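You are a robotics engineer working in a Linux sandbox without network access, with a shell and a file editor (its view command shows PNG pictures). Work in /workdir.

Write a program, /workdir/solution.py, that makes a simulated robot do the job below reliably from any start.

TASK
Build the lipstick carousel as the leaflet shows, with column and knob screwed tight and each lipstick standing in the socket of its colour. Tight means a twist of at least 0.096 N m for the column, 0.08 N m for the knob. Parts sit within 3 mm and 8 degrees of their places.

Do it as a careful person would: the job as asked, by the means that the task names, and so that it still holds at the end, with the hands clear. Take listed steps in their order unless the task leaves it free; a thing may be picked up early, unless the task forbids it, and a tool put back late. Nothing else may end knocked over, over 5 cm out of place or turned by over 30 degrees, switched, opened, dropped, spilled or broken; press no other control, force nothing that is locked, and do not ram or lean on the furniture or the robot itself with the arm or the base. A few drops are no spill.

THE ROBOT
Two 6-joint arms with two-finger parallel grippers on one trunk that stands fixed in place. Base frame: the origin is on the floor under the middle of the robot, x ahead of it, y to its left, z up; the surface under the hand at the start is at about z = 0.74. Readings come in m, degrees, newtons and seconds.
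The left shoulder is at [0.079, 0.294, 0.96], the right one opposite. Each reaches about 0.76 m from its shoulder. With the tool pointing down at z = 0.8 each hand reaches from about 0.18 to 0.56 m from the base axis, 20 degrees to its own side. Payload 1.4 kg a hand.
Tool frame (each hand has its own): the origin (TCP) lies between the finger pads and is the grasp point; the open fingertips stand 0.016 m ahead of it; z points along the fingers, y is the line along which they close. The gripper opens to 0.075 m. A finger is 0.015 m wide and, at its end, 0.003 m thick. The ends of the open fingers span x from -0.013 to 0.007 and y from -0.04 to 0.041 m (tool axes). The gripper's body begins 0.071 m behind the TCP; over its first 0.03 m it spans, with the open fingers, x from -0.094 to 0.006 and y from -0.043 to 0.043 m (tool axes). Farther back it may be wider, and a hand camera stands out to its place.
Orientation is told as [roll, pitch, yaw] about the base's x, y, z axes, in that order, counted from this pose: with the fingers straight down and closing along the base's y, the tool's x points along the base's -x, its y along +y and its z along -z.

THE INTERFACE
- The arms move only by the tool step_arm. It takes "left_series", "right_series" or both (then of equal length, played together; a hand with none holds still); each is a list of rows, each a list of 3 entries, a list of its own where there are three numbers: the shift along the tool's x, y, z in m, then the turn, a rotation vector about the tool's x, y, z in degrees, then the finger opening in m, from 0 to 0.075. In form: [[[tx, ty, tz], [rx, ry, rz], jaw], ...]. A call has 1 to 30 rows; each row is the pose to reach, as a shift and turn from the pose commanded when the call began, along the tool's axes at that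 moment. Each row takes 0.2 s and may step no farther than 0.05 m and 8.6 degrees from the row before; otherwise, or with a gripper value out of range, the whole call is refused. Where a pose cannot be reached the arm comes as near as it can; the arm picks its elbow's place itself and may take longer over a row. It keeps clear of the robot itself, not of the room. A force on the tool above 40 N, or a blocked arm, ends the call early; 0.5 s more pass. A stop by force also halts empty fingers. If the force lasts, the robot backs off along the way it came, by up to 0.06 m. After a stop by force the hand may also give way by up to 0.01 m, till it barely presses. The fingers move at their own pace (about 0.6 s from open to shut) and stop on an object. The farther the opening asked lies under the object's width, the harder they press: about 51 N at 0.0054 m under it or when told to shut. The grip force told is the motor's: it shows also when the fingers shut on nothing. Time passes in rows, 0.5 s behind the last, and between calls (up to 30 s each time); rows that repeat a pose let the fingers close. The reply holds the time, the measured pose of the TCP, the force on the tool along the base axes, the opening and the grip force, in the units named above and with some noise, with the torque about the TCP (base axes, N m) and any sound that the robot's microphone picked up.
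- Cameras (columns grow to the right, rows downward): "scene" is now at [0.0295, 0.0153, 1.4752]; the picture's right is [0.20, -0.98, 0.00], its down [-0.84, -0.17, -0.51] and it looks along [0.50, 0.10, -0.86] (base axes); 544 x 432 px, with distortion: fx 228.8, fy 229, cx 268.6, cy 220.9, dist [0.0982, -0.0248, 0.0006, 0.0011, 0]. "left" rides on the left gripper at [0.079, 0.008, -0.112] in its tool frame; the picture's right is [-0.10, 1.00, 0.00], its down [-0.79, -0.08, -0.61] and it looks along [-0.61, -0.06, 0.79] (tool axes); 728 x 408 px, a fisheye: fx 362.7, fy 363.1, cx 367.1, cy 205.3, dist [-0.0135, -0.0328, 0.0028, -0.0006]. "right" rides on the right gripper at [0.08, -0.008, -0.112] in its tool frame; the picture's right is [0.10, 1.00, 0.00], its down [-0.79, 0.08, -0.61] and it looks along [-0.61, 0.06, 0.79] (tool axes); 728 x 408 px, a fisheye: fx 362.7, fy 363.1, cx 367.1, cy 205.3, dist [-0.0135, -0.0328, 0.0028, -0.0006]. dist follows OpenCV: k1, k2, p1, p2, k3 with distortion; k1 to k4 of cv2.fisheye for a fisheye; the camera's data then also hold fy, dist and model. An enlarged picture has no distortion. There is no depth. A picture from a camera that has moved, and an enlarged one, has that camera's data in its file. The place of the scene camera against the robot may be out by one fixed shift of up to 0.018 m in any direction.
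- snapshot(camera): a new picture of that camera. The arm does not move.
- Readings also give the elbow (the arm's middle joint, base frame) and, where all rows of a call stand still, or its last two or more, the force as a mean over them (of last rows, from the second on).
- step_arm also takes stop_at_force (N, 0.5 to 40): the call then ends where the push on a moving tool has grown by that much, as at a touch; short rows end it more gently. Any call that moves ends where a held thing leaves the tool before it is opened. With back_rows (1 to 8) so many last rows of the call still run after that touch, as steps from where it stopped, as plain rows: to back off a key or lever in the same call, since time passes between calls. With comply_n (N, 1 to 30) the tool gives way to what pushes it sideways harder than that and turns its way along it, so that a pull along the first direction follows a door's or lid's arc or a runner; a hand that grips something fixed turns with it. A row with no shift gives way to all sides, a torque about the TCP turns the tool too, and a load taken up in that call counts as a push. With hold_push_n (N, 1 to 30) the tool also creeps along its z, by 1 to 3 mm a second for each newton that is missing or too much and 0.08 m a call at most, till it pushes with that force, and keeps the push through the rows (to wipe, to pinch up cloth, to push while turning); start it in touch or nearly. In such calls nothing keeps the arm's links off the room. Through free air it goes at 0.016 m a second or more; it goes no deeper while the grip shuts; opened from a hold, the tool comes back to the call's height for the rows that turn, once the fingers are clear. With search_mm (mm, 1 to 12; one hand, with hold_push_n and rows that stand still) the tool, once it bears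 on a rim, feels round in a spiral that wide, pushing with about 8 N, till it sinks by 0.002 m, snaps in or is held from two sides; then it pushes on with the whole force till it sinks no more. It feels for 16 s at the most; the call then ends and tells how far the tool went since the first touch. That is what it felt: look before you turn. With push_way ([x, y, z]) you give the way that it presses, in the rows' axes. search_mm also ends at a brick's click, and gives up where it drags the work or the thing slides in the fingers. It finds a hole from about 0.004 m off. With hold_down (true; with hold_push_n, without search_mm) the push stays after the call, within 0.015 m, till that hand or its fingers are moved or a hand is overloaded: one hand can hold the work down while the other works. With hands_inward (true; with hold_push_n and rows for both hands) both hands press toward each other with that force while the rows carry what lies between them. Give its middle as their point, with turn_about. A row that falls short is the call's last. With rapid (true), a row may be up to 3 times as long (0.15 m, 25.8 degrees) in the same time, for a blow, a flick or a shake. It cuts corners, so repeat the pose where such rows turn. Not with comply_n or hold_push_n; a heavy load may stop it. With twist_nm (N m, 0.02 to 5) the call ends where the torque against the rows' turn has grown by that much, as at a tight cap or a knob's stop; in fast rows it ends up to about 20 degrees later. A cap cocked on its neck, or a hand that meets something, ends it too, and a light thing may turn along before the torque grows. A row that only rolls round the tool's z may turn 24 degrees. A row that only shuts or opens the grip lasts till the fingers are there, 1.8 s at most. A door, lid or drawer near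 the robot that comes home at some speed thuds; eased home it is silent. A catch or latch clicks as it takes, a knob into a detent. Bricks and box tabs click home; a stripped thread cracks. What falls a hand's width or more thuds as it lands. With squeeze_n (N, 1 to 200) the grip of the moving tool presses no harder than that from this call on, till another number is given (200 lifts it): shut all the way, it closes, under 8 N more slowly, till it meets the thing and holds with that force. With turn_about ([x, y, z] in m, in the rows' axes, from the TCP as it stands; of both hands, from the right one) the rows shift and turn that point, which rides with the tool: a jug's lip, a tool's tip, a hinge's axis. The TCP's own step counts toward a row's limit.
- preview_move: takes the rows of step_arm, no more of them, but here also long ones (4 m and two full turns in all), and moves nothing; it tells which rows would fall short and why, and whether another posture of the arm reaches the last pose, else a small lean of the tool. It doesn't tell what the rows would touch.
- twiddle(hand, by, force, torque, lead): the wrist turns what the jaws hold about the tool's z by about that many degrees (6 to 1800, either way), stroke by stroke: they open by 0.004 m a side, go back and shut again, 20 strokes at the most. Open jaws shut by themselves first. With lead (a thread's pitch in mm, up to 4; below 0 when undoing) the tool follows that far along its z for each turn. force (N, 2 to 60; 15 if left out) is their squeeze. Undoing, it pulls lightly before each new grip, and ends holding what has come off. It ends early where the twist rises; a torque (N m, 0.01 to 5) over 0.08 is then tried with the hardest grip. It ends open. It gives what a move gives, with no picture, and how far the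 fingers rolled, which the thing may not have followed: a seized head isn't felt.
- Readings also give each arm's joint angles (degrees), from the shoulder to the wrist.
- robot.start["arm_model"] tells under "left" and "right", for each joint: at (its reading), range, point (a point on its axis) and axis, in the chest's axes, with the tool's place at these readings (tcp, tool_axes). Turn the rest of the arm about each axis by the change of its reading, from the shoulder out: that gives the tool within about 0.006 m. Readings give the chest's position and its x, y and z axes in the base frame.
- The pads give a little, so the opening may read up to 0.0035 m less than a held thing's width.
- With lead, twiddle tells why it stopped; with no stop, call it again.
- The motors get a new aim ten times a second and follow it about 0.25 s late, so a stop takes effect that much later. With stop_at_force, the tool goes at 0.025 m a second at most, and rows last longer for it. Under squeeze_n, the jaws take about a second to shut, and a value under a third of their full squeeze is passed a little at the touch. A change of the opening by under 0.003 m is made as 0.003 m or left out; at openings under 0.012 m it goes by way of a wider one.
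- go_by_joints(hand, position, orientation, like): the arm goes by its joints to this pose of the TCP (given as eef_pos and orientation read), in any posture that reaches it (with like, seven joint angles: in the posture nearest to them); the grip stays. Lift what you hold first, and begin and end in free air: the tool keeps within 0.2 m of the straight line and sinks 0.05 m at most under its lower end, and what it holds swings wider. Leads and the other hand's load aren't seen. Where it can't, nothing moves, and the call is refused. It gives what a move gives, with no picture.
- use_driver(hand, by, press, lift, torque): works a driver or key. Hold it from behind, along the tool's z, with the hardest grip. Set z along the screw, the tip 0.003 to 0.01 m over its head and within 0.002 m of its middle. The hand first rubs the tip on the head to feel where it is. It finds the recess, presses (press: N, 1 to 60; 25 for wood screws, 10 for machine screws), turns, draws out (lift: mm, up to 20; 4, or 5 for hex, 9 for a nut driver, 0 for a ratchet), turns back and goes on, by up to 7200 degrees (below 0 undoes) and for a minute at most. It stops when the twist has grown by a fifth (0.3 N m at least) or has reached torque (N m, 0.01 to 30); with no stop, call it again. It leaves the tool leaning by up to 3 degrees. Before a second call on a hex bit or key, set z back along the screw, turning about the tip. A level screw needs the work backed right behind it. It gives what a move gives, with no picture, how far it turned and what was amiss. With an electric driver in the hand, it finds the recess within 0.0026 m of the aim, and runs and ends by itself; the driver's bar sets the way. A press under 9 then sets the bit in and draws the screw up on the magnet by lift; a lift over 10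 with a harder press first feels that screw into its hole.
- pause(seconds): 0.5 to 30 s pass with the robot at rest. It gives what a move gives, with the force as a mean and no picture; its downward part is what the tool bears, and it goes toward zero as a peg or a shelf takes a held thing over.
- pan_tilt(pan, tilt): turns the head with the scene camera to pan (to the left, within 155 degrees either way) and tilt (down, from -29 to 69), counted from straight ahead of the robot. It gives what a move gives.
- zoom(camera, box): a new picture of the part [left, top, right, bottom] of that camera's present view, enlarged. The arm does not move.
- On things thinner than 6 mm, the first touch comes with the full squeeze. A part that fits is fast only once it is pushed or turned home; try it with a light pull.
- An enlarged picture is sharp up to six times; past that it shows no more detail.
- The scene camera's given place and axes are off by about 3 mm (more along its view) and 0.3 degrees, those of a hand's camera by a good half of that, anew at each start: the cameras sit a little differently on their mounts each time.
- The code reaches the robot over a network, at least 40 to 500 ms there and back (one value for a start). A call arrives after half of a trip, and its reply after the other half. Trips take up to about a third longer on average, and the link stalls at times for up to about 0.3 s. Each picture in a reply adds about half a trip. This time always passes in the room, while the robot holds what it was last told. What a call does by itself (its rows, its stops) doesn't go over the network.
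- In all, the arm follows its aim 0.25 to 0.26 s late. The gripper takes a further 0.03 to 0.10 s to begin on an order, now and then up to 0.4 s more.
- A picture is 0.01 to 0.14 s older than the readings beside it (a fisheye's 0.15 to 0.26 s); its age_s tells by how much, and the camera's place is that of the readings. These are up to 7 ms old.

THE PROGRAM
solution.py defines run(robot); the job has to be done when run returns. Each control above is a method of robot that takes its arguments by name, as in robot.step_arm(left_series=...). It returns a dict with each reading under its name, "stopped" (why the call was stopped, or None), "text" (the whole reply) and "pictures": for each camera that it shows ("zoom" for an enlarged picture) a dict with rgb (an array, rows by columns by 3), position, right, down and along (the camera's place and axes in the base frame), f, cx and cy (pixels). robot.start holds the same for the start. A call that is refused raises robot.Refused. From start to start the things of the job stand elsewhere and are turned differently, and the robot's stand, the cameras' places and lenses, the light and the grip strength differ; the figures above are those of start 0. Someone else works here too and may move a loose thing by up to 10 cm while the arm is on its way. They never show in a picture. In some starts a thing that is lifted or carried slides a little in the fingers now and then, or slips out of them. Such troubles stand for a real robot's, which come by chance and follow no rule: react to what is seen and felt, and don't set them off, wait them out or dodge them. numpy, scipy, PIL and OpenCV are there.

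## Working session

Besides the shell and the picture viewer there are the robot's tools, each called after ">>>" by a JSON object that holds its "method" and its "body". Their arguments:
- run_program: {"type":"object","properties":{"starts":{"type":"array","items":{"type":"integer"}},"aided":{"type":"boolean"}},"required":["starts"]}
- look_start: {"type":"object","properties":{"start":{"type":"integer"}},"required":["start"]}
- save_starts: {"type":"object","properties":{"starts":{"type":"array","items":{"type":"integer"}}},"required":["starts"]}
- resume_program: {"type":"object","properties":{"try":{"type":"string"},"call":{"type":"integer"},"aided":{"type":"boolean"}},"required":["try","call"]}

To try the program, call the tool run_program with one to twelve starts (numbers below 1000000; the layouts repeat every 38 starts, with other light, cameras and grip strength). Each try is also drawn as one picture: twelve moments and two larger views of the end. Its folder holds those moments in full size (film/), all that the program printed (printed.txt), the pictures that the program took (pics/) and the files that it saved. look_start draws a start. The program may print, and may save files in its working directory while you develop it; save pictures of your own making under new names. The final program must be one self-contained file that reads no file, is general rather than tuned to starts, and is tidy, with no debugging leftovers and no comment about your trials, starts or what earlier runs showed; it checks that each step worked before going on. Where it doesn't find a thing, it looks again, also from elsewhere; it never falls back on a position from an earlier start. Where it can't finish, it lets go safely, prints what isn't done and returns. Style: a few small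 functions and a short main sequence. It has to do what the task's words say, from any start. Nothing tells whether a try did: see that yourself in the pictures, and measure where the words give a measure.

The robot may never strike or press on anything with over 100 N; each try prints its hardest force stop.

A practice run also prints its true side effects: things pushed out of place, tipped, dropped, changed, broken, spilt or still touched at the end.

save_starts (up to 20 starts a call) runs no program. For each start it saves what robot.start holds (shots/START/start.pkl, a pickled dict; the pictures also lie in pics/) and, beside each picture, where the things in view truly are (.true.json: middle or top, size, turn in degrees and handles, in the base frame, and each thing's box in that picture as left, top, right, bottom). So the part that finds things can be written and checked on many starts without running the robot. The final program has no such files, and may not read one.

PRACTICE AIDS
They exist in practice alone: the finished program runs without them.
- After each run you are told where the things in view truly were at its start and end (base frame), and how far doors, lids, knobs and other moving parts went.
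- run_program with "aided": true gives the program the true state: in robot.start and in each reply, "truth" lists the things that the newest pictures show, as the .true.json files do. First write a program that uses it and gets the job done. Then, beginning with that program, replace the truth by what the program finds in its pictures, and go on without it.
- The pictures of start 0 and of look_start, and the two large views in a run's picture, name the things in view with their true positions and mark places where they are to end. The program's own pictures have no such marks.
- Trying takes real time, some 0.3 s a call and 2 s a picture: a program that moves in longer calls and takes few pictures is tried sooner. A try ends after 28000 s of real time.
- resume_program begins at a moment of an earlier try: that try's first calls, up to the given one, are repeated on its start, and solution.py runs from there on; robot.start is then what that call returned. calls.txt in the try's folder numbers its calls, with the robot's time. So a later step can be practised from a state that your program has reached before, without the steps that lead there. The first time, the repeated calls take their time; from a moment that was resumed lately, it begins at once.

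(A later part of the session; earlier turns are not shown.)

```bash
cd /workdir; cat src/30_vision.py src/35_finding.py
```

```text
# ---------------------------------------------------------------- pictures

WOOD = np.array([0.22, 0.40])
# Each colour is a patch in the plane of log(red / green) and log(green / blue): the two ends
# of its middle line and its half width.
COLOURS = {
    "wood": ((0.21, 0.38), (0.28, 0.50), 0.06),
    "board": ((-0.08, 0.06), (-0.04, 0.12), 0.05),
    "white": ((0.04, 0.07), (0.10, 0.19), 0.05),
    "gold": ((0.12, 0.40), (0.42, 1.05), 0.065),
    "rose": ((0.26, 0.04), (0.53, 0.07), 0.07),
    "red": ((0.95, 0.03), (1.60, 0.03), 0.2),
    "orange": ((0.64, 0.68), (0.79, 1.10), 0.14),
    "brown": ((0.40, 0.30), (0.56, 0.52), 0.08),
    "pink": ((0.35, -0.10), (0.63, -0.07), 0.07),
    "purple": ((0.55, -0.32), (0.82, -0.68), 0.14),
}


class View:
    """A picture with its lens and its place. The robot's own parts are masked out."""

    def __init__(self, picture, place, cast=(0, 0)):
        self.lens = {key: value for key, value in picture.items() if key != "rgb"}
        self.rgb, self.place, self.cast = picture["rgb"], place, np.asarray(cast, np.float32)
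        self.masked = np.zeros(self.rgb.shape[:2], np.uint8)
        self.fence = None
        self.maps = {}
        if picture.get("model") == "fisheye":
            cv2.circle(self.masked, (int(picture["cx"]), int(picture["cy"])), int(picture["f"] * 1.48),
                       2, int(picture["f"]))

    def project(self, points):
        x, y, z = np.moveaxis((points - self.place[:3, 3]) @ self.place[:3, :3], -1, 0)
        lens, k = self.lens, self.lens.get("dist")
        if lens.get("model") == "fisheye":
            r = np.hypot(x, y) + 1e-9
            t = np.minimum(np.arctan2(r, z), 1.3)
            scale = t * np.polyval([*k[::-1], 1], t * t) / r
            a, b = x * scale, y * scale
        else:
            a, b = x / np.maximum(z, 1e-3), y / np.maximum(z, 1e-3)
            if k is not None:
                r2 = np.minimum(a * a + b * b, 3.5)
                scale = np.polyval([k[4], k[1], k[0], 1], r2)
                a, b = (a * scale + 2 * k[2] * a * b + k[3] * (r2 + 2 * a * a),
                        b * scale + 2 * k[3] * a * b + k[2] * (r2 + 2 * b * b))
        return np.stack([lens["f"] * a + lens["cx"], lens.get("fy", lens["f"]) * b + lens["cy"]], -1)

    def pick(self, image, pixels, outside=0, how=cv2.INTER_LINEAR):
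        """The values of an image of this view's size at any array of pixel places."""
        flat = np.clip(pixels.reshape(-1, 2), -9, 9999).astype(np.float32)
        rows = np.pad(flat, ((0, 512 - len(flat) % 512), (0, 0))).reshape(-1, 512, 2)
        values = cv2.remap(image, rows, None, how, borderValue=outside)
        return values.reshape(-1, *image.shape[2:])[:len(flat)].reshape(pixels.shape[:-1] + image.shape[2:])

    def mask(self, outlines, margin):
        """Masks the convex hull of each set of points, widened by margin pixels."""
        covered = np.zeros_like(self.masked)
        for points in outlines:
            hull = cv2.convexHull(np.clip(self.project(points), -9999, 9999).round().astype(np.int32))
            cv2.fillConvexPoly(covered, hull, 1)
            cv2.polylines(covered, [hull], True, 1, 2 * margin + 1)
        self.masked = np.maximum(self.masked, covered)

    def shows(self, points, pixels=None):
        """Which points are in the picture and not behind the robot."""
        pixels = self.project(points) if pixels is None else pixels
        state = self.pick(self.masked, pixels, 2, cv2.INTER_NEAREST)
        if self.fence is None:
            return state == 0
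        return state <= (points @ self.fence[:3] > self.fence[3])

    def pixel_size(self, point):
        return norm(point - self.place[:3, 3]) / self.lens["f"]

    def tint(self, rgb):
        log = np.log(np.maximum(rgb, 0) + 4, dtype=np.float32)
        return log[..., :2] - log[..., 1:] - self.cast

    def likeness(self, colour):
        """For each pixel, how well it has this colour, from 0 to 1."""
        if "tint" not in self.maps:
            self.maps["tint"] = self.tint(cv2.GaussianBlur(self.rgb.astype(np.float32), (0, 0), 1.0))
        if colour not in self.maps:
            if colour == "dark":
                grey = self.rgb.mean(2, dtype=np.float32)
                self.maps[colour] = 1 - grey / (cv2.GaussianBlur(grey, (0, 0), self.lens["f"] / 45) + 1)
            elif colour == "vivid":
                self.maps[colour] = np.clip(2.5 * self.maps["tint"][..., 0] - 0.3, 0, 1)
            else:
                self.maps[colour] = likeness(self.maps["tint"], colour)
        return self.maps[colour]


def likeness(tint, colour):
    start, end, width = (np.array(value, np.float32) for value in COLOURS[colour])
    share = np.clip((tint - start) @ (end - start) / ((end - start) ** 2).sum(), 0, 1)
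    off = ((tint - start - share[..., None] * (end - start)) ** 2).sum(-1) / width ** 2
    return 1 / (1 + off ** 2)


def colour_cast(picture):
    """How far a camera's colours are off, judged by the wooden table."""
    tint = View(picture, None).tint(cv2.blur(picture["rgb"], (5, 5)).astype(np.float32))
    tint = tint[picture["rgb"].mean(2) > 60] - WOOD
    cast = np.zeros(2)
    for reach in (0.14, 0.08, 0.05):
        near = norm(tint - cast, axis=1) < reach
        cast = np.median(tint[near], 0) if near.sum() > 500 else cast
    return cast


def find_edges(view, points, along, out, colours, reach):
    """Seeks each edge across its line, within reach pixels.

    Returns the unit normals, the pixels found and which of them are plain enough to use.
    """
    pixels = view.project(points)
    tangent = unit(view.project(points + along * 1e-4) - pixels)
    normal = tangent[:, ::-1] * [1, -1]
    normal *= np.sign(((view.project(points + out * 1e-4) - pixels) * normal).sum(1))[:, None]
    stride = max(0.5, reach / 10)
    steps = np.arange(-reach - 5 * stride, reach + 5.01 * stride, stride)
    places = pixels[:, None] + steps[:, None] * normal[:, None]
    places = places + np.multiply.outer([-1, 0, 1], tangent)[:, :, None]
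    rgb = view.pick(view.rgb, places, how=cv2.INTER_CUBIC).mean(0, dtype=np.float32)
    rgb = ndimage.gaussian_filter1d(rgb, 1.0, axis=1)
    level = rgb.mean((1, 2))[:, None, None] + 15
    fall = (rgb[:, 3:-5] - rgb[:, 5:-3]) / level
    tint = view.tint(rgb)
    strength, trust = norm(fall, axis=2) / 1.7, np.ones(fall.shape[:2])
    for colour in set(colours):
        rows = colours == colour
        if colour in ("bright", "dark"):
            strength[rows] = fall[rows].mean(2) * (1 if colour == "bright" else -1)
        elif colour == "vivid":
            strength[rows] = (np.ptp(rgb[rows, 3:-5], axis=2) - np.ptp(rgb[rows, 5:-3], axis=2)) / level[rows, 0]
        elif colour == "board":
            strength[rows] = fall[rows] @ [-2.5, 1.5, 1.0]
        elif colour != "any":
            match = likeness(tint[rows], colour)
            trust[rows] = 0.1 + 0.9 * match[:, :-8] * (1 - 0.7 * match[:, 8:])
    steps, rows = steps[4:-4], np.arange(len(points))
    peak = (strength[:, 1:-1] >= strength[:, :-2]) & (strength[:, 1:-1] >= strength[:, 2:])
    score = (np.sqrt(np.maximum(strength, 0)) * trust * np.exp(-0.5 * (steps / reach) ** 2))[:, 1:-1] * peak
    best = score.argmax(1) + 1
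    before, top, after = (strength[rows, best + k] for k in (-1, 0, 1))
    offset = steps[best] + stride * np.clip((before - after) / np.minimum(2 * (before + after - 2 * top), -1e-9), -1, 1)
    found = pixels + offset[:, None] * normal
    plain = (score.max(1) > 0.04) & (top > 0.025) & view.shows(points, found)
    return normal, found, plain


class Fit:
    """The pose that lays a shape's edges on those in the views, near a guess with a covariance.

    share is the part of the edges in sight that the pictures bear out, count their number, and
    info what they tell about a twist of the pose.
    """

    def __init__(self, shape, guess, doubt, views, hiders=(), reach=6 * MM, start=None, slop=0.12 * MM):
        self.shape, self.pose, self.slop, sighted = shape, guess if start is None else start, slop, None
        for step in (1, 0.6, 0.35, 0.2, 0.1, 0):
            if sighted is None or norm(gap(sighted, self.pose) * np.repeat([0.04, 1], 3)) > 2 * MM:
                sighted = self.pose
                edges = [self.edges_in(view, hiders) for view in views]
            matches = [self.match(view, *edge, reach * step) for view, edge in zip(views, edges)]
            for _ in range(3):
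                self.info, pull, self.count = map(sum, zip(*(self.weigh(*match) for match in matches)))
                self.doubt = inv(self.info + inv(doubt))
                self.pose = nudge(self.pose, self.doubt @ (pull - np.linalg.solve(doubt, gap(guess, self.pose))))
        self.total = sum(len(edge[0]) for edge in edges)
        self.share, self.merit = self.count / max(self.total, 15 + 6 * len(views)), self.count - 0.35 * self.total

    def edges_in(self, view, hiders):
        T, eye = self.pose, view.place[:3, 3]
        size = norm(T[:3, 3] - eye) / view.lens["f"]
        points, along, out, colours = self.shape.edges(carry(inv(T), eye), np.clip(5 * size, 1.2 * MM, 4 * MM))
        keep = view.shows(carry(T, points))
        keep[keep] = in_sight(eye, carry(T, (points + 0.5 * MM * out)[keep]), [(self.shape, T), *hiders])
        return points[keep], along[keep], out[keep], colours[keep]

    def match(self, view, points, along, out, colours, reach):
        if not len(points):
            return view, points, np.zeros((0, 2)), np.zeros((0, 2)), 1.0, 1.0
        there, turn = carry(self.pose, points), self.pose[:3, :3].T
        size = np.median(norm(there - view.place[:3, 3], axis=1)) / view.lens["f"]
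        noise = np.hypot(0.3, self.slop / size)
        reach = np.clip(reach / size, 5 * noise, 40)
        normal, found, plain = find_edges(view, there, along @ turn, out @ turn, colours, reach)
        return view, points[plain], normal[plain], found[plain], noise, max(1.3 * noise, reach / 5)

    def weigh(self, view, points, normal, found, noise, slack):
        there = carry(self.pose, points)
        pixels = view.project(there)
        miss = ((found - pixels) * normal).sum(1)
        slope = np.stack([((view.project(there + 1e-5 * e) - pixels) * normal).sum(1) / 1e-5 for e in (X, Y, Z)], 1)
        jacobian = np.hstack([np.cross(there - self.pose[:3, 3], slope), slope])
        weight = 1 / (1 + (miss / slack) ** 2) / slack ** 2 / (2 + len(points) / 60)
        return (jacobian.T * weight) @ jacobian, (jacobian.T * weight) @ miss, (np.abs(miss) < 2.2 * noise).sum()


def climb(score, guess, doubt, rounds=8, count=300):
    """The pose near a guess that scores best, by drawing from a narrowing cloud of poses."""
    middle, cloud = np.zeros(6), doubt
    for _ in range(rounds):
        twists = RANDOM.multivariate_normal(middle, cloud, count, method="cholesky")
        far = (twists @ inv(doubt) * twists).sum(1)
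        best = twists[np.argsort(0.002 * far - score(nudge(guess, twists)))[:count // 10]]
        cloud = 0.3 * cloud + 0.7 * (best - middle).T @ (best - middle) / len(best)
        middle = best.mean(0)
    return nudge(guess, middle)


def peaks(places, scores, count, apart):
    """The indices of the best scores whose places lie apart."""
    scores, found = scores.astype(float), []
    while len(found) < count and np.isfinite(scores).any():
        found.append(scores.argmax())
        scores[norm(places - places[found[-1]], axis=1) < apart] = -np.inf
    return found


def agreement(view, patches, poses):
    """How well, at each pose, the view has the colour of each patch (points, colour, weight)."""
    total = 0
    for points, colour, weight in patches:
        there = carry(poses, points)
        pixels = view.project(there)
        match = view.pick(view.likeness(colour), pixels)
        total = total + weight * ((match - 0.4) * view.shows(there, pixels)).sum(-1)
    return total


def board_patches():
    """Points on and round the board with the colours that they should have."""
    flat = np.vstack([grid([-135, -112, -104, -96, -88, -65, 0, 65, 88, 96, 104, 112, 135], range(-375, 376, 25), [0]),
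                      grid(range(-90, 91, 20), [-425, -402, -394, -386, -378, 378, 386, 394, 402, 425], [0])]) * MM
    on = (np.abs(flat[:, 0]) < 0.1) & (np.abs(flat[:, 1]) < 0.39)
    top = np.vstack([flat[on], 68 * MM * circle(30), 76 * MM * circle(30)])
    top = top[BOARD.distance(top + 6 * MM * Z) > 5 * MM]
    foot = np.vstack([radius * MM * circle(30) for radius in (30, 46, 55)]) + 14 * MM * Z
    holders = np.vstack([13 * MM * circle(10) + np.r_[at, 8] * MM for at in HOLDERS])
    return [(top, "board", 1 / 300), (flat[~on] + TABLE * Z / 2, "wood", 1 / 300),
            (foot, "white", 1 / 150), (holders, "white", 1 / 200)]


BOARD_PATCHES = board_patches()


def locate_camera(view, doubt, hiders=()):
    """Corrects a view's place by the board that it shows. doubt is about the camera's own place.

    Returns what the picture told about that place, or None if it did not show the board well.
    """
    to_board = repivot(-view.place[:3, 3])
    doubt = to_board @ doubt @ to_board.T
    looseness = np.sqrt(np.trace(doubt[3:, 3:]))
    starts, least = [HERE], 30
    if looseness > 6 * MM:
        starts += [climb(lambda poses: agreement(view, BOARD_PATCHES, poses), HERE, doubt, 10) for _ in range(3)]
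        least = 120
    fits = [Fit(BOARD, HERE, doubt, [view], hiders, np.clip(2 * looseness, 3 * MM, 6 * MM), start) for start in starts]
    best = max(fits, key=lambda fit: fit.count)
    if best.share < 0.45 or best.count < least:
        return None
    view.place = inv(best.pose) @ view.place
    return to_board.T @ best.info @ to_board


def find_board(view):
    """The board's pose in the robot's frame from a view of the scene camera, or None."""
    def score(poses):
        return agreement(view, BOARD_PATCHES, poses)

    x, y, yaw = grid(np.arange(0.28, 0.7, 0.025), np.arange(-0.35, 0.36, 0.035), np.arange(-70, 71, 7) * DEG).T
    guesses = shift(x, y, 0.752) @ spin(Z, yaw)
    scores, fits = np.concatenate([score(some) for some in np.array_split(guesses, 20)]), []
    for guess in guesses[peaks(guesses[:, :3, 3], scores, 4, 0.06)]:
        guess = climb(score, guess, spread([0.3 * DEG, 0.3 * DEG, 4 * DEG], [20 * MM, 25 * MM, 10 * MM]))
        fits.append(Fit(BOARD, guess, spread([0.3 * DEG, 0.3 * DEG, 1 * DEG], 10 * MM), [view], reach=10 * MM))
    best = max(fits, key=lambda fit: fit.count * fit.share)
    foot_seen = view.shows(carry(best.pose, 60 * MM * circle(20))).mean() > 0.5
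    return best.pose if best.share > 0.4 and best.count > 100 and foot_seen else None
# ---------------------------------------------------------------- finding the parts

FLIP = spin(X, np.pi)
STANDING = HERE[None]


def lying(radius, count=24):
    return shift(z=radius * MM) @ spin(Z, np.arange(count) * 2 * np.pi / count) @ spin(Y, np.pi / 2)


class Kind:
    """A kind of part: its shape and colour, and its postures, the ways it may lie on a flat top.

    twins are turns about its middle that leave its outline much the same, and marks are the
    coloured patches that tell them apart.
    """

    def __init__(self, name, shape, colour, postures, twins=STANDING, marks=()):
        self.name, self.shape, self.colour, self.skin = name, shape, colour, shape.skin()
        self.middle, self.size = shift(z=shape.high[2] / 2), norm(shape.high - shape.low) / 2
        self.postures = [lies @ self.middle for lies in postures]
        self.twins, self.marks = self.middle @ twins @ inv(self.middle), marks
        points = RANDOM.uniform(shape.low - 12 * MM, shape.high + 12 * MM, (20000, 3))
        depth = shape.distance(points)
        self.inside = points[depth < 0][:80]
        self.outside = points[(depth > 7 * MM) & (norm(points[:, :2], axis=1) > shape.high[0])][:60]

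    def doubt(self, T, move, flat=False):
        """The covariance of a pose whose outside may be off by so much."""
        scale = np.array([0.03, 0.03, 1]) if flat else 1
        to_origin = repivot(T[:3, 3] - (T @ self.middle)[:3, 3])
        return to_origin @ spread(scale * move / self.size, move * np.where(flat, [1, 1, 0.08], 1)) @ to_origin.T


class Part:
    """A loose part. It rests at its pose unless a hand holds it."""

    def __init__(self, kind):
        self.kind, self.pose, self.doubt, self.rests = kind, None, None, False

    @property
    def middle(self):
        return (self.pose @ self.kind.middle)[:3, 3]


class Hull:
    """For each cell of a space over the table, how well the views agree that it has a colour."""

    STEP = 4 * MM

    def __init__(self, views, low, high, things):
        axes = [np.arange(a, b, self.STEP, np.float32) for a, b in zip(low, high)]
        self.low, self.size, self.cells = np.array(low), [len(axis) for axis in axes], grid(*axes)
        self.views, self.count, self.free = [], np.full(len(self.cells), 0.5, np.float32), True
        for view in views:
            near = np.flatnonzero(norm(self.cells - view.place[:3, 3].astype(np.float32), axis=1) < 0.42)
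            pixels = view.project(self.cells[near]).astype(np.float32)
            shown = view.shows(self.cells[near], pixels)
            self.views.append((view, near[shown], pixels[shown]))
            self.count[near[shown]] += 1
        self.seen = self.count.reshape(self.size) > 1
        self.clear(things)

    def clear(self, things):
        """Leaves out the cells that known things fill."""
        self.free &= clearance(self.cells, things, 3 * MM).reshape(self.size) > 2 * MM

    def glow(self, colour):
        glow = np.full(len(self.cells), 0.2, np.float32)
        for view, cells, pixels in self.views:
            glow[cells] += view.pick(view.likeness(colour), pixels)
        return (glow / self.count).reshape(self.size)

    def guesses(self, kind):
        """For each likely place of a kind of part, the poses that best fill the cells of its
        colour there, each with whether it lies flat."""
        glow = self.glow(kind.colour)
        unexplained = glow * self.free

        def score(poses):
            inside, outside = (ndimage.map_coordinates(
                cells, np.moveaxis((carry(poses, points) - self.low) / self.STEP, -1, 0), order=1).mean(-1)
                for cells, points in ((unexplained, kind.inside), (glow, kind.outside)))
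            return inside - 0.8 * outside

        strength = ndimage.uniform_filter((unexplained * self.seen)[:, :, :12].max(2), 5)[::2, ::2]
        best = np.argsort(-strength, None)[:min(8000 // sum(map(len, kind.postures)), 9 + (strength > 0.2).sum())]
        x, y = np.array(np.unravel_index(best, strength.shape)) * 2 * self.STEP + self.low[:2, None]
        beyond = np.maximum(np.abs(x) - 0.1, np.abs(y) - 0.39)
        spots = np.vstack([shift(x, y, 0)[beyond < 20 * MM], shift(x, y, TABLE)[beyond > 0]])[:, None]
        tries = [spots @ nudge(lies, np.pad(-lies[:, :2, 3], ((0, 0), (3, 1)))) @ inv(kind.middle) for lies in kind.postures]
        scores = [score(some) for some in tries]
        for spot in peaks(spots[:, 0, :3, 3], np.hstack(scores).max(1), 5, 25 * MM):
            near = norm((spots - spots[spot])[:, 0, :3, 3], axis=1) < 20 * MM
            seeds = [some[near].reshape(-1, 4, 4)[marks[near].argmax()] for some, marks in zip(tries, scores)]
            seeds = np.array([climb(score, seed, kind.doubt(seed, 4 * MM, True), 5, 150) for seed in seeds])
            best = seeds[score(seeds).argmax()]
            yield [(seed, True) for seed in seeds] + [(climb(score, best, kind.doubt(best, 7 * MM), count=200), False)]


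def best_views(views, kind, T, count=5):
    """The nearest of the views that show most of a part."""
    middle = (T @ kind.middle)[:3, 3]
    shown = [view for view in views if view.shows(carry(T, kind.inside)).mean() > 0.5]
    return sorted(shown, key=lambda view: view.pixel_size(middle))[:count]


def fit_part(kind, guesses, views, hiders):
    """The best fit to several views from rough guesses at one place."""
    views, fits = best_views(views, kind, guesses[0][0]), []
    for guess, flat in guesses if views else ():
        for reach in (5 * MM, 3 * MM) if kind.marks else (5 * MM,):
            twins = guess @ kind.twins
            guess = twins[np.argmax(sum(agreement(view, kind.marks, twins) for view in views))]
            fit = Fit(kind.shape, guess, kind.doubt(guess, 4 * MM, flat), views, hiders, reach, slop=0.35 * MM)
            guess = fit.pose
        ways = unit(np.array([view.place[:3, 3] for view in views]) - fit.pose[:3, 3])
        afloat = abs(room_for(kind.skin, fit.pose, hiders))
        fit.merit += fit.total * (0.06 * flat - max(afloat - 1.5 * MM, 0) / (12 * MM))
        fit.flat, fit.sure = flat, fit.share > 0.55 and afloat < 2.5 * MM and cdist(ways, ways).max() > 0.4
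        fits.append(fit)
    return max(fits, key=lambda fit: fit.merit, default=None)


def find_part(kind, hull, views, hiders):
    """The best fit of a kind of part anywhere in a hull, or None."""
    fits = []
    for guesses in hull.guesses(kind):
        fits += filter(None, [fit_part(kind, guesses, views, hiders)])
        if fits and fits[-1].sure and fits[-1].share > 0.75:
            break
    return max(fits, key=lambda fit: fit.merit, default=None)


def find_leaflet(views):
    """The leaflet's pose, or None."""
    white = np.vstack([grid([6, 14], range(-200, 201, 20), [0]), grid(range(20, 290, 20), [-204, 204], [0])]) * MM
    wood = np.vstack([grid([-8, -20], range(-200, 201, 20), [0]), grid(range(0, 130, 10), [-218, 218], [0])]) * MM

    def score(poses):
        return sum(agreement(view, [(white, "white", 0.01), (wood, "wood", 0.01)], poses) for view in views)

    x, y, yaw = grid(np.arange(0.11, 0.3, 0.014), np.arange(-0.2, 0.21, 0.04), np.arange(-24, 25, 6) * DEG).T
    guesses = shift(x, y) @ spin(Z, yaw) @ SLOPE
    doubt = spread([0.1 * DEG, 0.3 * DEG, 3 * DEG], [8 * MM, 20 * MM, 0.5 * MM])
    guess = climb(score, guesses[score(guesses).argmax()], doubt, count=150)
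    fit = Fit(LEAFLET, guess, doubt, views, reach=10 * MM)
    return fit.pose if fit.share > 0.4 else None


def turns(stop, step):
    return spin(Z, np.arange(0, stop, step) * DEG)


SLOTS = np.vstack([radius * MM * circle(4) for radius in range(24, 68, 4)]) + 13 * MM * Z
COLLARS = (np.pad(SOCKETS, ((0, 0), (0, 1)))[:, None] + 12.2 * circle(16) + 21.5 * Z) * MM
RING = Kind("bearing ring", make_ring(), "white", [STANDING])
LOWER_TIER = Kind("lower tier", make_lower_tier(), "white", [STANDING], turns(90, 1), [(SLOTS, "dark", 1)])
UPPER_TIER = Kind("upper tier", make_upper_tier(), "white", [STANDING], turns(72, 1), [(np.vstack(COLLARS), "vivid", 1)])
DIVIDER = Kind("divider", make_divider(), "rose", [turns(180, 15), lying(1.5, 12) @ spin(Z, np.pi / 2)])
COLUMN = Kind("column", make_column(), "gold", [STANDING, lying(12.5)])
KNOB = Kind("knob", make_knob(), "gold", [STANDING, shift(z=28 * MM) @ FLIP[None], lying(14, 12)])
LIPSTICKS = [Kind(colour + " lipstick", make_lipstick(colour), colour, [STANDING, lying(10)[:12]], np.array([HERE, FLIP]),
                  [(10 * MM * circle(16) + 23 * MM * Z, colour, -1)]) for colour in ("red", "orange", "pink", "purple", "brown")]
```

```bash
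cd /workdir; cat src/40_gripper.py src/45_kinematics.py src/50_arm.py
```

```text
# ---------------------------------------------------------------- the gripper's shape

OPEN = 75 * MM
TIP = 16 * MM
# A finger in slices, in millimetres: the tool's z, its x from and to, and its thickness.
FINGER = np.array([(16, -6, 6, 2.7), (-12, -31, 6, 7.5), (-43, -58, 6, 20.5), (-60, -94, 6, 26), (-80, -94, 6, 29)])


def gripper_outlines(opening):
    """Sets of points in the tool's frame whose convex hulls cover the gripper."""
    outlines = [grid([-94, -40, 8], np.linspace(-45, 45, 7), [-64, -95]) * MM]
    for side in (-1, 1):
        rings = [grid([low, high], [0, thick], [z]) * MM for z, low, high, thick in FINGER]
        rings = [(ring + opening / 2 * Y) * [1, side, 1] for ring in rings]
        outlines += [np.vstack([a, (a + b) / 2, b]) for a, b in zip(rings, rings[1:])]
    return outlines


def gripper_balls(opening):
    """Balls that fill the gripper and its camera, in the tool's frame."""
    balls = []
    for z in (14.5, 9, 3, -4, -12, -21, -31, -42, -54, -66):
        low, high, thick = (np.interp(-z, -FINGER[:, 0], column) for column in FINGER.T[1:])
        for x in np.linspace(low + thick / 2, high - thick / 2, int(2 + (high - low - thick) / (4 + thick / 2))):
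            balls += [(x, side * (opening / MM + thick) / 2, z, thick / 2) for side in (-1, 1)]
    wide = max(43, opening / MM / 2 + 30) - 14
    balls += [(x, y, -81, 15) for x, y in grid(np.linspace(-81, -6, 5), np.linspace(-wide, wide, 5))]
    balls += [(x, side * (opening / MM / 2 + 14), z, 8) for x, z in ((-72, -57), (-86, -63)) for side in (-1, 1)]
    balls += [(-44, 0, z, 33) for z in (-110, -135, -165)]
    balls += [(x, 0, -126, 18) for x in (0, 22, 44, 66)] + [(87, 0, -123, 25)]
    return np.array(balls) * MM


def hand_view(picture, tool, mount, opening, cast):
    """The view of a hand's camera, with the gripper masked out."""
    view = View(picture, tool @ mount, cast)
    view.mask([carry(tool, points) for points in gripper_outlines(opening)], int(2 + picture["f"] / 150))
    view.fence = np.r_[tool[:3, 0], tool[:3, 0] @ tool[:3, 3] + 7 * MM]
    return view


def true_mount(pictures, mount):
    """The camera's place on the gripper, corrected by the outline of the wide open fingers."""
    outline = Shape()
    for side in (-1, 1):
        for start, end, out in (((6, 40.4, 13), (6, 44.4, -9), Y), ((6, 46.7, -16), (6, 58.8, -45), Y),
                                ((-9, 37.2, 12), (-50, 39.65, -34), -Y), ((4, 37.7, 16), (-4, 37.6, 16), -Y)):
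            outline.line(np.multiply(start, (1, side, 1)), np.multiply(end, (1, side, 1)), side * out, "dark")
    views = [View(picture, mount) for picture in pictures]
    fit = Fit(outline, np.eye(4), spread(0.17 * DEG, 2 * MM), views, reach=4 * MM)
    return inv(fit.pose) @ mount if fit.share > 0.5 else mount
# ---------------------------------------------------------------- the arm's geometry

DOWN = spin(Y, np.pi)
SHOULDERS = {"left": shift(0.06, 0.3, 0.96), "right": shift(0.06, -0.3, 0.96)}
AXES = [Z, Y, Y, Y, X, Z]
LINKS = np.array([(0, 0, 0), (20, 0, 0), (0, 0, 264), (245, 0, 60), (0, 0, -74), (0, 0, 0)]) * MM
WRIST = np.array([-44, 0, -166.3]) * MM
LIMITS = np.array([(-120, 120), (-85, 112), (-66, 81), (-170, -9), (-72, 72), (-110, 110)]) * DEG
# Balls that fill the arm: the link, the place in it and the radius.
ARM_BALLS = np.array([(1, 0, 0, z, 42) for z in (110, 160, 210)] + [(2, 0, 0, 0, 52), (2, 20, 0, 55, 48)]
                     + [(2, x, 0, 60, 36) for x in (70, 115, 160, 205)]
                     + [(3, 0, 0, 0, 42), (3, 35, 0, -35, 36), (3, 45, 0, -74, 38)])


def link_frames(q):
    """The frames of the six links and of the tool, told from the shoulder."""
    frames = [np.eye(4)]
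    for joint, (axis, link) in enumerate(zip(AXES, LINKS)):
        frames.append(frames[-1] @ pose(np.multiply.outer(q[..., joint], axis), link))
    return frames[1:] + [frames[-1] @ DOWN @ pose(at=-WRIST)]


def joints_for(T):
    """The joint angles for tool poses told from the shoulder."""
    x, y, z = np.moveaxis(carry(T, WRIST), -1, 0)
    pan = np.arctan2(y, x)
    R = spin(Z, -pan) @ T @ DOWN
    pitch = np.arctan2(R[..., 0, 2], R[..., 2, 2])
    lean = -np.arcsin(np.clip(R[..., 1, 2], -1, 1))
    roll = np.arctan2(R[..., 1, 0], R[..., 1, 1])
    out = np.hypot(x, y) - LINKS[1, 0] - LINKS[4, 2] * np.sin(pitch)
    up = z - LINKS[4, 2] * np.cos(pitch)
    upper, fore = norm(LINKS[2]), norm(LINKS[3])
    bend = np.arccos(np.clip((out ** 2 + up ** 2 - upper ** 2 - fore ** 2) / (2 * upper * fore), -1, 1))
    shoulder = np.arctan2(out, up) - np.arctan2(fore * np.sin(bend), upper + fore * np.cos(bend))
    elbow = bend - np.arctan2(LINKS[3, 0], LINKS[3, 2])
    return np.stack([pan, shoulder, elbow, pitch - shoulder - elbow, lean, roll], -1)


def joint_room(q):
    """How far the joint that is nearest to its limit is from it; below 0 beyond it."""
    return np.minimum(q - LIMITS[:, 0], LIMITS[:, 1] - q).min(-1)


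def arm_centres(q):
    """Where the middles of the arm's balls are, told from the shoulder."""
    frames = link_frames(q)
    return np.stack([carry(frames[ball[0]], ball[1:4] * MM) for ball in ARM_BALLS], -2)


class Calibration:
    """A Kalman filter that learns where a tool truly is for given readings of the motors.

    Its state: six joint offsets, the sag of three joints, the first joint's play, and twists of
    the shoulder, of the tool and of a small rest that changes as the arm moves on.
    """

    DOUBT = np.r_[np.r_[[1.0] * 3, [2.5] * 3, [0.6] * 3, 0.03, [0.4] * 3] * DEG, [12 * MM] * 3,
                  [0.08 * DEG] * 3, 1 * MM, 1 * MM, 3 * MM, [0.09 * DEG] * 3, [0.55 * MM] * 3]
    PLAY = 0.1 * DEG

    def __init__(self, shoulder):
        self.shoulder, self.state, self.doubt = shoulder, np.zeros(28), np.diag(self.DOUBT ** 2)
        self.play = 0.0

    def tool(self, q, state=None):
        state = self.state if state is None else state
        offsets, sag, play, base, tool, rest = np.split(state, [6, 9, 10, 16, 22], -1)
        out = np.stack([norm(T[..., :2, 3], axis=-1) for T in link_frames(q)], -1)
        q = q + offsets
        q[..., 1:4] += sag * (out[..., 6:] - out[..., 1:4]) / 0.3
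        q[..., 0] -= (self.PLAY + play[..., 0]) * self.play
        T = nudge(self.shoulder, base) @ link_frames(q)[-1] @ pose(tool[..., :3], tool[..., 3:])
        return nudge(T, rest)

    def reading_for(self, T, rounds=6):
        """The poses, told from the shoulder, that the motors read when the tool is truly at T."""
        reading = inv(self.shoulder) @ T
        for _ in range(rounds):
            q = joints_for(reading)
            reading = link_frames(q)[-1] @ inv(self.tool(q)) @ T
        return reading

    def slope(self, q):
        return gap(self.tool(q), self.tool(q, self.state + 1e-5 * np.eye(28))).T / 1e-5

    def tool_doubt(self, q):
        slope = self.slope(q)
        return slope @ self.doubt @ slope.T

    def moved(self, way):
        """Takes note that the joints went through these angles."""
        steps = np.diff(way, axis=0)
        for turn in steps[:, 0]:
            self.play = np.clip(self.play + turn / self.PLAY, -1, 1)
        kept = np.r_[np.ones(22), np.full(6, np.exp(-0.05 - norm(steps, axis=1).sum() / 0.8))]
        self.doubt = np.outer(kept, kept) * self.doubt + np.diag((1 - kept ** 2) * self.DOUBT ** 2)
        self.state = kept * self.state

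    def learn(self, q, seen, info):
        """Takes in a pose of the tool that a picture gave, with what it tells about each twist."""
        before = self.state
        for _ in range(3):
            slope = self.slope(q)
            gain = self.doubt @ slope.T @ np.linalg.solve(info @ slope @ self.doubt @ slope.T + np.eye(6), info)
            self.state = before + gain @ (gap(self.tool(q), seen) + slope @ (self.state - before))
        self.doubt = self.doubt - gain @ slope @ self.doubt
        self.doubt = (self.doubt + self.doubt.T) / 2
# ---------------------------------------------------------------- moving an arm

HOME = np.array([0, -25, 22, -17, 0, 0]) * DEG
STRIDES = np.array([0.4, 0.4, 0.35, 0.25, 0.2, 0.12])
LAG = np.r_[[2 * DEG] * 3, [6 * MM] * 3]


def camera_place(picture):
    place = pose(at=picture["position"])
    place[:3, :3] = Rotation.from_matrix(np.column_stack([picture[key] for key in ("right", "down", "along")])).as_matrix()
    return place


class Arm:
    """One arm with its gripper and camera. Poses given to it are true ones, in the board's frame."""

    def __init__(self, robot, side):
        self.robot, self.side, self.read = robot, side, None
        self.calibration, self.shoulder = Calibration(SHOULDERS[side]), SHOULDERS[side]
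        self.take_in(robot.start)
        self.aim, self.opening = self.read, OPEN
        self.part, self.grip = None, None
        picture = robot.start["pictures"][side]
        self.told_mount = inv(SHOULDERS[side] @ self.read) @ camera_place(picture)
        self.mount, self.cast = true_mount([picture], self.told_mount), colour_cast(picture)

    def take_in(self, reply, way=()):
        """Keeps the readings of a reply. way holds the poses that the motors were led through."""
        read = pose(at=reply[self.side + "_eef_pos"])
        read[:3, :3] = Rotation.from_euler("xyz", reply[self.side + "_orientation"], degrees=True).as_matrix()
        read = inv(SHOULDERS[self.side]) @ read @ DOWN
        q = joints_for(read)
        if self.read is not None:
            passed = [p for p in map(joints_for, way) if abs(p[0] - q[0]) > 1 * DEG]
            self.calibration.moved([self.q, *passed, q])
        self.read, self.q, self.reply = read, q, reply
        self.width = reply[self.side + "_gripper_width"]

    @property
    def tool(self):
        return self.calibration.tool(self.q)

    def joints(self, tools):
        return joints_for(inv(self.shoulder) @ tools)

    def drive(self, tools, rest=1, **options):
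        """Leads the tool through poses, one in each row. Returns whether the call was stopped."""
        return self.lead(self.calibration.reading_for(np.asarray(tools)), rest, **options)

    def lead(self, readings, rest=1, **options):
        lag = np.clip(gap(self.read, self.aim), -LAG, LAG)
        aims = [self.aim]
        for aim in nudge(readings, lag):
            aims += list(between(aims[-1], aim, 45 * MM, 8 * DEG))
        aims = np.array(aims[1:] + [aims[-1]] * rest)
        for batch in np.array_split(aims, -(-len(aims) // 30)):
            rows = [[twist[3:].tolist(), (twist[:3] / DEG).tolist(), float(self.opening)]
                    for twist in gap(HERE, inv(self.aim) @ batch)]
            reply = self.robot.step_arm(**{self.side + "_series": rows}, **options)
            self.take_in(reply, () if reply["stopped"] else batch)
            self.aim = self.read if reply["stopped"] else batch[-1]
            if reply["stopped"]:
                return True
        return False

    def move(self, tool, step=15 * MM, **options):
        """Moves the tool along a straight line."""
        return self.drive(between(self.tool, tool, step), **options)

    def settle(self, tool, within=0.5 * MM, tries=4):
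        """Makes up for the joints' friction till the tool is at this pose."""
        for _ in range(tries):
            off = gap(self.tool, tool)
            if max(norm(off[3:]), 0.06 * norm(off[:3])) < within:
                break
            self.move(tool)

    def jaws(self, opening, rest=2, **options):
        self.opening = float(np.clip(opening, 0, OPEN))
        rows = [[[0, 0, 0], [0, 0, 0], self.opening]] * (1 + rest)
        self.take_in(self.robot.step_arm(**{self.side + "_series": rows}, **options))

    def balls(self):
        """The gripper as it is now with what it holds, in the tool's frame."""
        balls = gripper_balls(max(self.width, self.opening))
        if self.part:
            skin = self.part.kind.skin.copy()
            skin[:, :3] = carry(inv(self.grip), skin[:, :3])
            balls = np.vstack([balls, skin])
        return balls

    def body(self):
        """The whole arm as it stands, as a thing."""
        hand, tool = self.balls(), self.tool
        centres = np.vstack([carry(self.shoulder, arm_centres(self.joints(tool))), carry(tool, hand[:, :3])])
        return Shape().of_balls(np.column_stack([centres, np.r_[ARM_BALLS[:, 4] * MM, hand[:, 3]]])), HERE

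    def room(self, tools, things, balls, most=30 * MM):
        """How far arm and balls stay clear of things with the tool at each pose."""
        centres, radii = carry(self.shoulder, arm_centres(self.joints(tools))), ARM_BALLS[:, 4] * MM
        links = (clearance(centres, things, most + radii) - radii).min(-1)
        camera = carry(tools, self.mount[:3, 3] - 10 * MM * Z)[..., None, :]
        itself = (norm(centres[..., :7, :] - camera, axis=-1) - radii[:7]).min(-1) - 28 * MM
        return np.minimum(np.minimum(links, itself), room_for(balls, tools, things, most))

    def reach(self, tools):
        """How far the joints, true and as read, are from their limits with the tool at each pose."""
        room = joint_room(self.joints(tools))
        near = room > 0
        if near.any():
            readings = self.calibration.reading_for(tools[near], 2)
            room[near] = np.minimum(room[near], joint_room(joints_for(readings)) + 4 * DEG)
        return room

    def route(self, tool, things, margin=22 * MM):
        """Joint angles between which the arm can go straight to a pose, or None."""
        ends, balls = self.joints(np.array([self.tool, tool])), self.balls()

        def room(q):
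            return self.room(self.shoulder @ link_frames(q)[-1], things, balls)

        def free(q):
            need = room_at_ends - 1 * MM + 0.1 * cdist(q * STRIDES, ends * STRIDES)
            return room(q) >= np.minimum(need.min(1), margin)

        room_at_ends = room(ends)
        for scatter in (0.04, 0.08, 0.15, 0.25):
            mixed = ends[0] + np.outer(RANDOM.uniform(0, 1, 70), ends[1] - ends[0])
            mixed[:20] = np.repeat(ends, 10, 0)
            lifted = nudge(link_frames(mixed)[-1], RANDOM.normal(0, scatter / 2, (70, 6)) * [4, 4, 4, 0.6, 0.6, 1])
            nodes = joints_for(shift(z=scatter) @ lifted)
            nodes = np.clip(nodes, LIMITS[:, 0], LIMITS[:, 1])
            nodes = np.vstack([ends, nodes[free(nodes)]])
            cost, known = cdist(nodes * STRIDES, nodes * STRIDES) + 0.02, set()
            for _ in range(60):
                length, before = dijkstra(cost, indices=1, return_predecessors=True)
                if not np.isfinite(length[0]):
                    break
                path = [0]
                while path[-1] != 1:
                    path.append(before[path[-1]])
                for a, b in set(zip(path, path[1:])) - known:
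                    if not free(np.linspace(nodes[a], nodes[b], int(2 + cost[a, b] / 0.01))).all():
                        cost[a, b] = cost[b, a] = np.inf
                        break
                    known.add((a, b))
                else:
                    return nodes[path]
        return None

    def follow(self, route):
        """Goes from one set of joint angles to the next, slowing down at each."""
        way = []
        for a, b in zip(route, route[1:]):
            count = int(2 + max(norm((b - a) * STRIDES) / 0.03, np.abs(b - a).max() / (5.5 * DEG)))
            share = np.arange(1, count + 1) / count
            way += list(a + np.outer(share - np.sin(2 * np.pi * share) / 12, b - a))
        if self.drive(self.shoulder @ link_frames(np.array(way))[-1], rest=2):
            raise Trouble(f"the {self.side} arm was stopped on its way: {self.reply['stopped']}")

    def picture(self, box=None):
        """A view from the hand's camera, placed as the motors tell."""
        for _ in range(3):
            if box is None:
                picture = self.robot.snapshot(camera=self.side)["pictures"][self.side]
            else:
                picture = self.robot.zoom(camera=self.side, box=box)["pictures"]["zoom"]
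            moved = gap(SHOULDERS[self.side] @ self.read @ self.told_mount, camera_place(picture))
            if norm(moved[3:]) < 0.6 * MM:
                break
            self.take_in(self.robot.pause(seconds=0.5))
        return hand_view(picture, self.tool, self.mount, self.width, self.cast)

    def locate(self, view, hiders):
        """Learns from the board in a view of its own camera where the tool truly is."""
        to_camera = repivot((view.place - self.tool)[:3, 3])
        info = locate_camera(view, 1.5 * to_camera @ self.calibration.tool_doubt(self.q) @ to_camera.T, hiders)
        if info is not None:
            self.calibration.learn(self.q, view.place @ inv(self.mount), 4 * to_camera.T @ info @ to_camera)
        view.place = self.tool @ self.mount
        return info is not None
```

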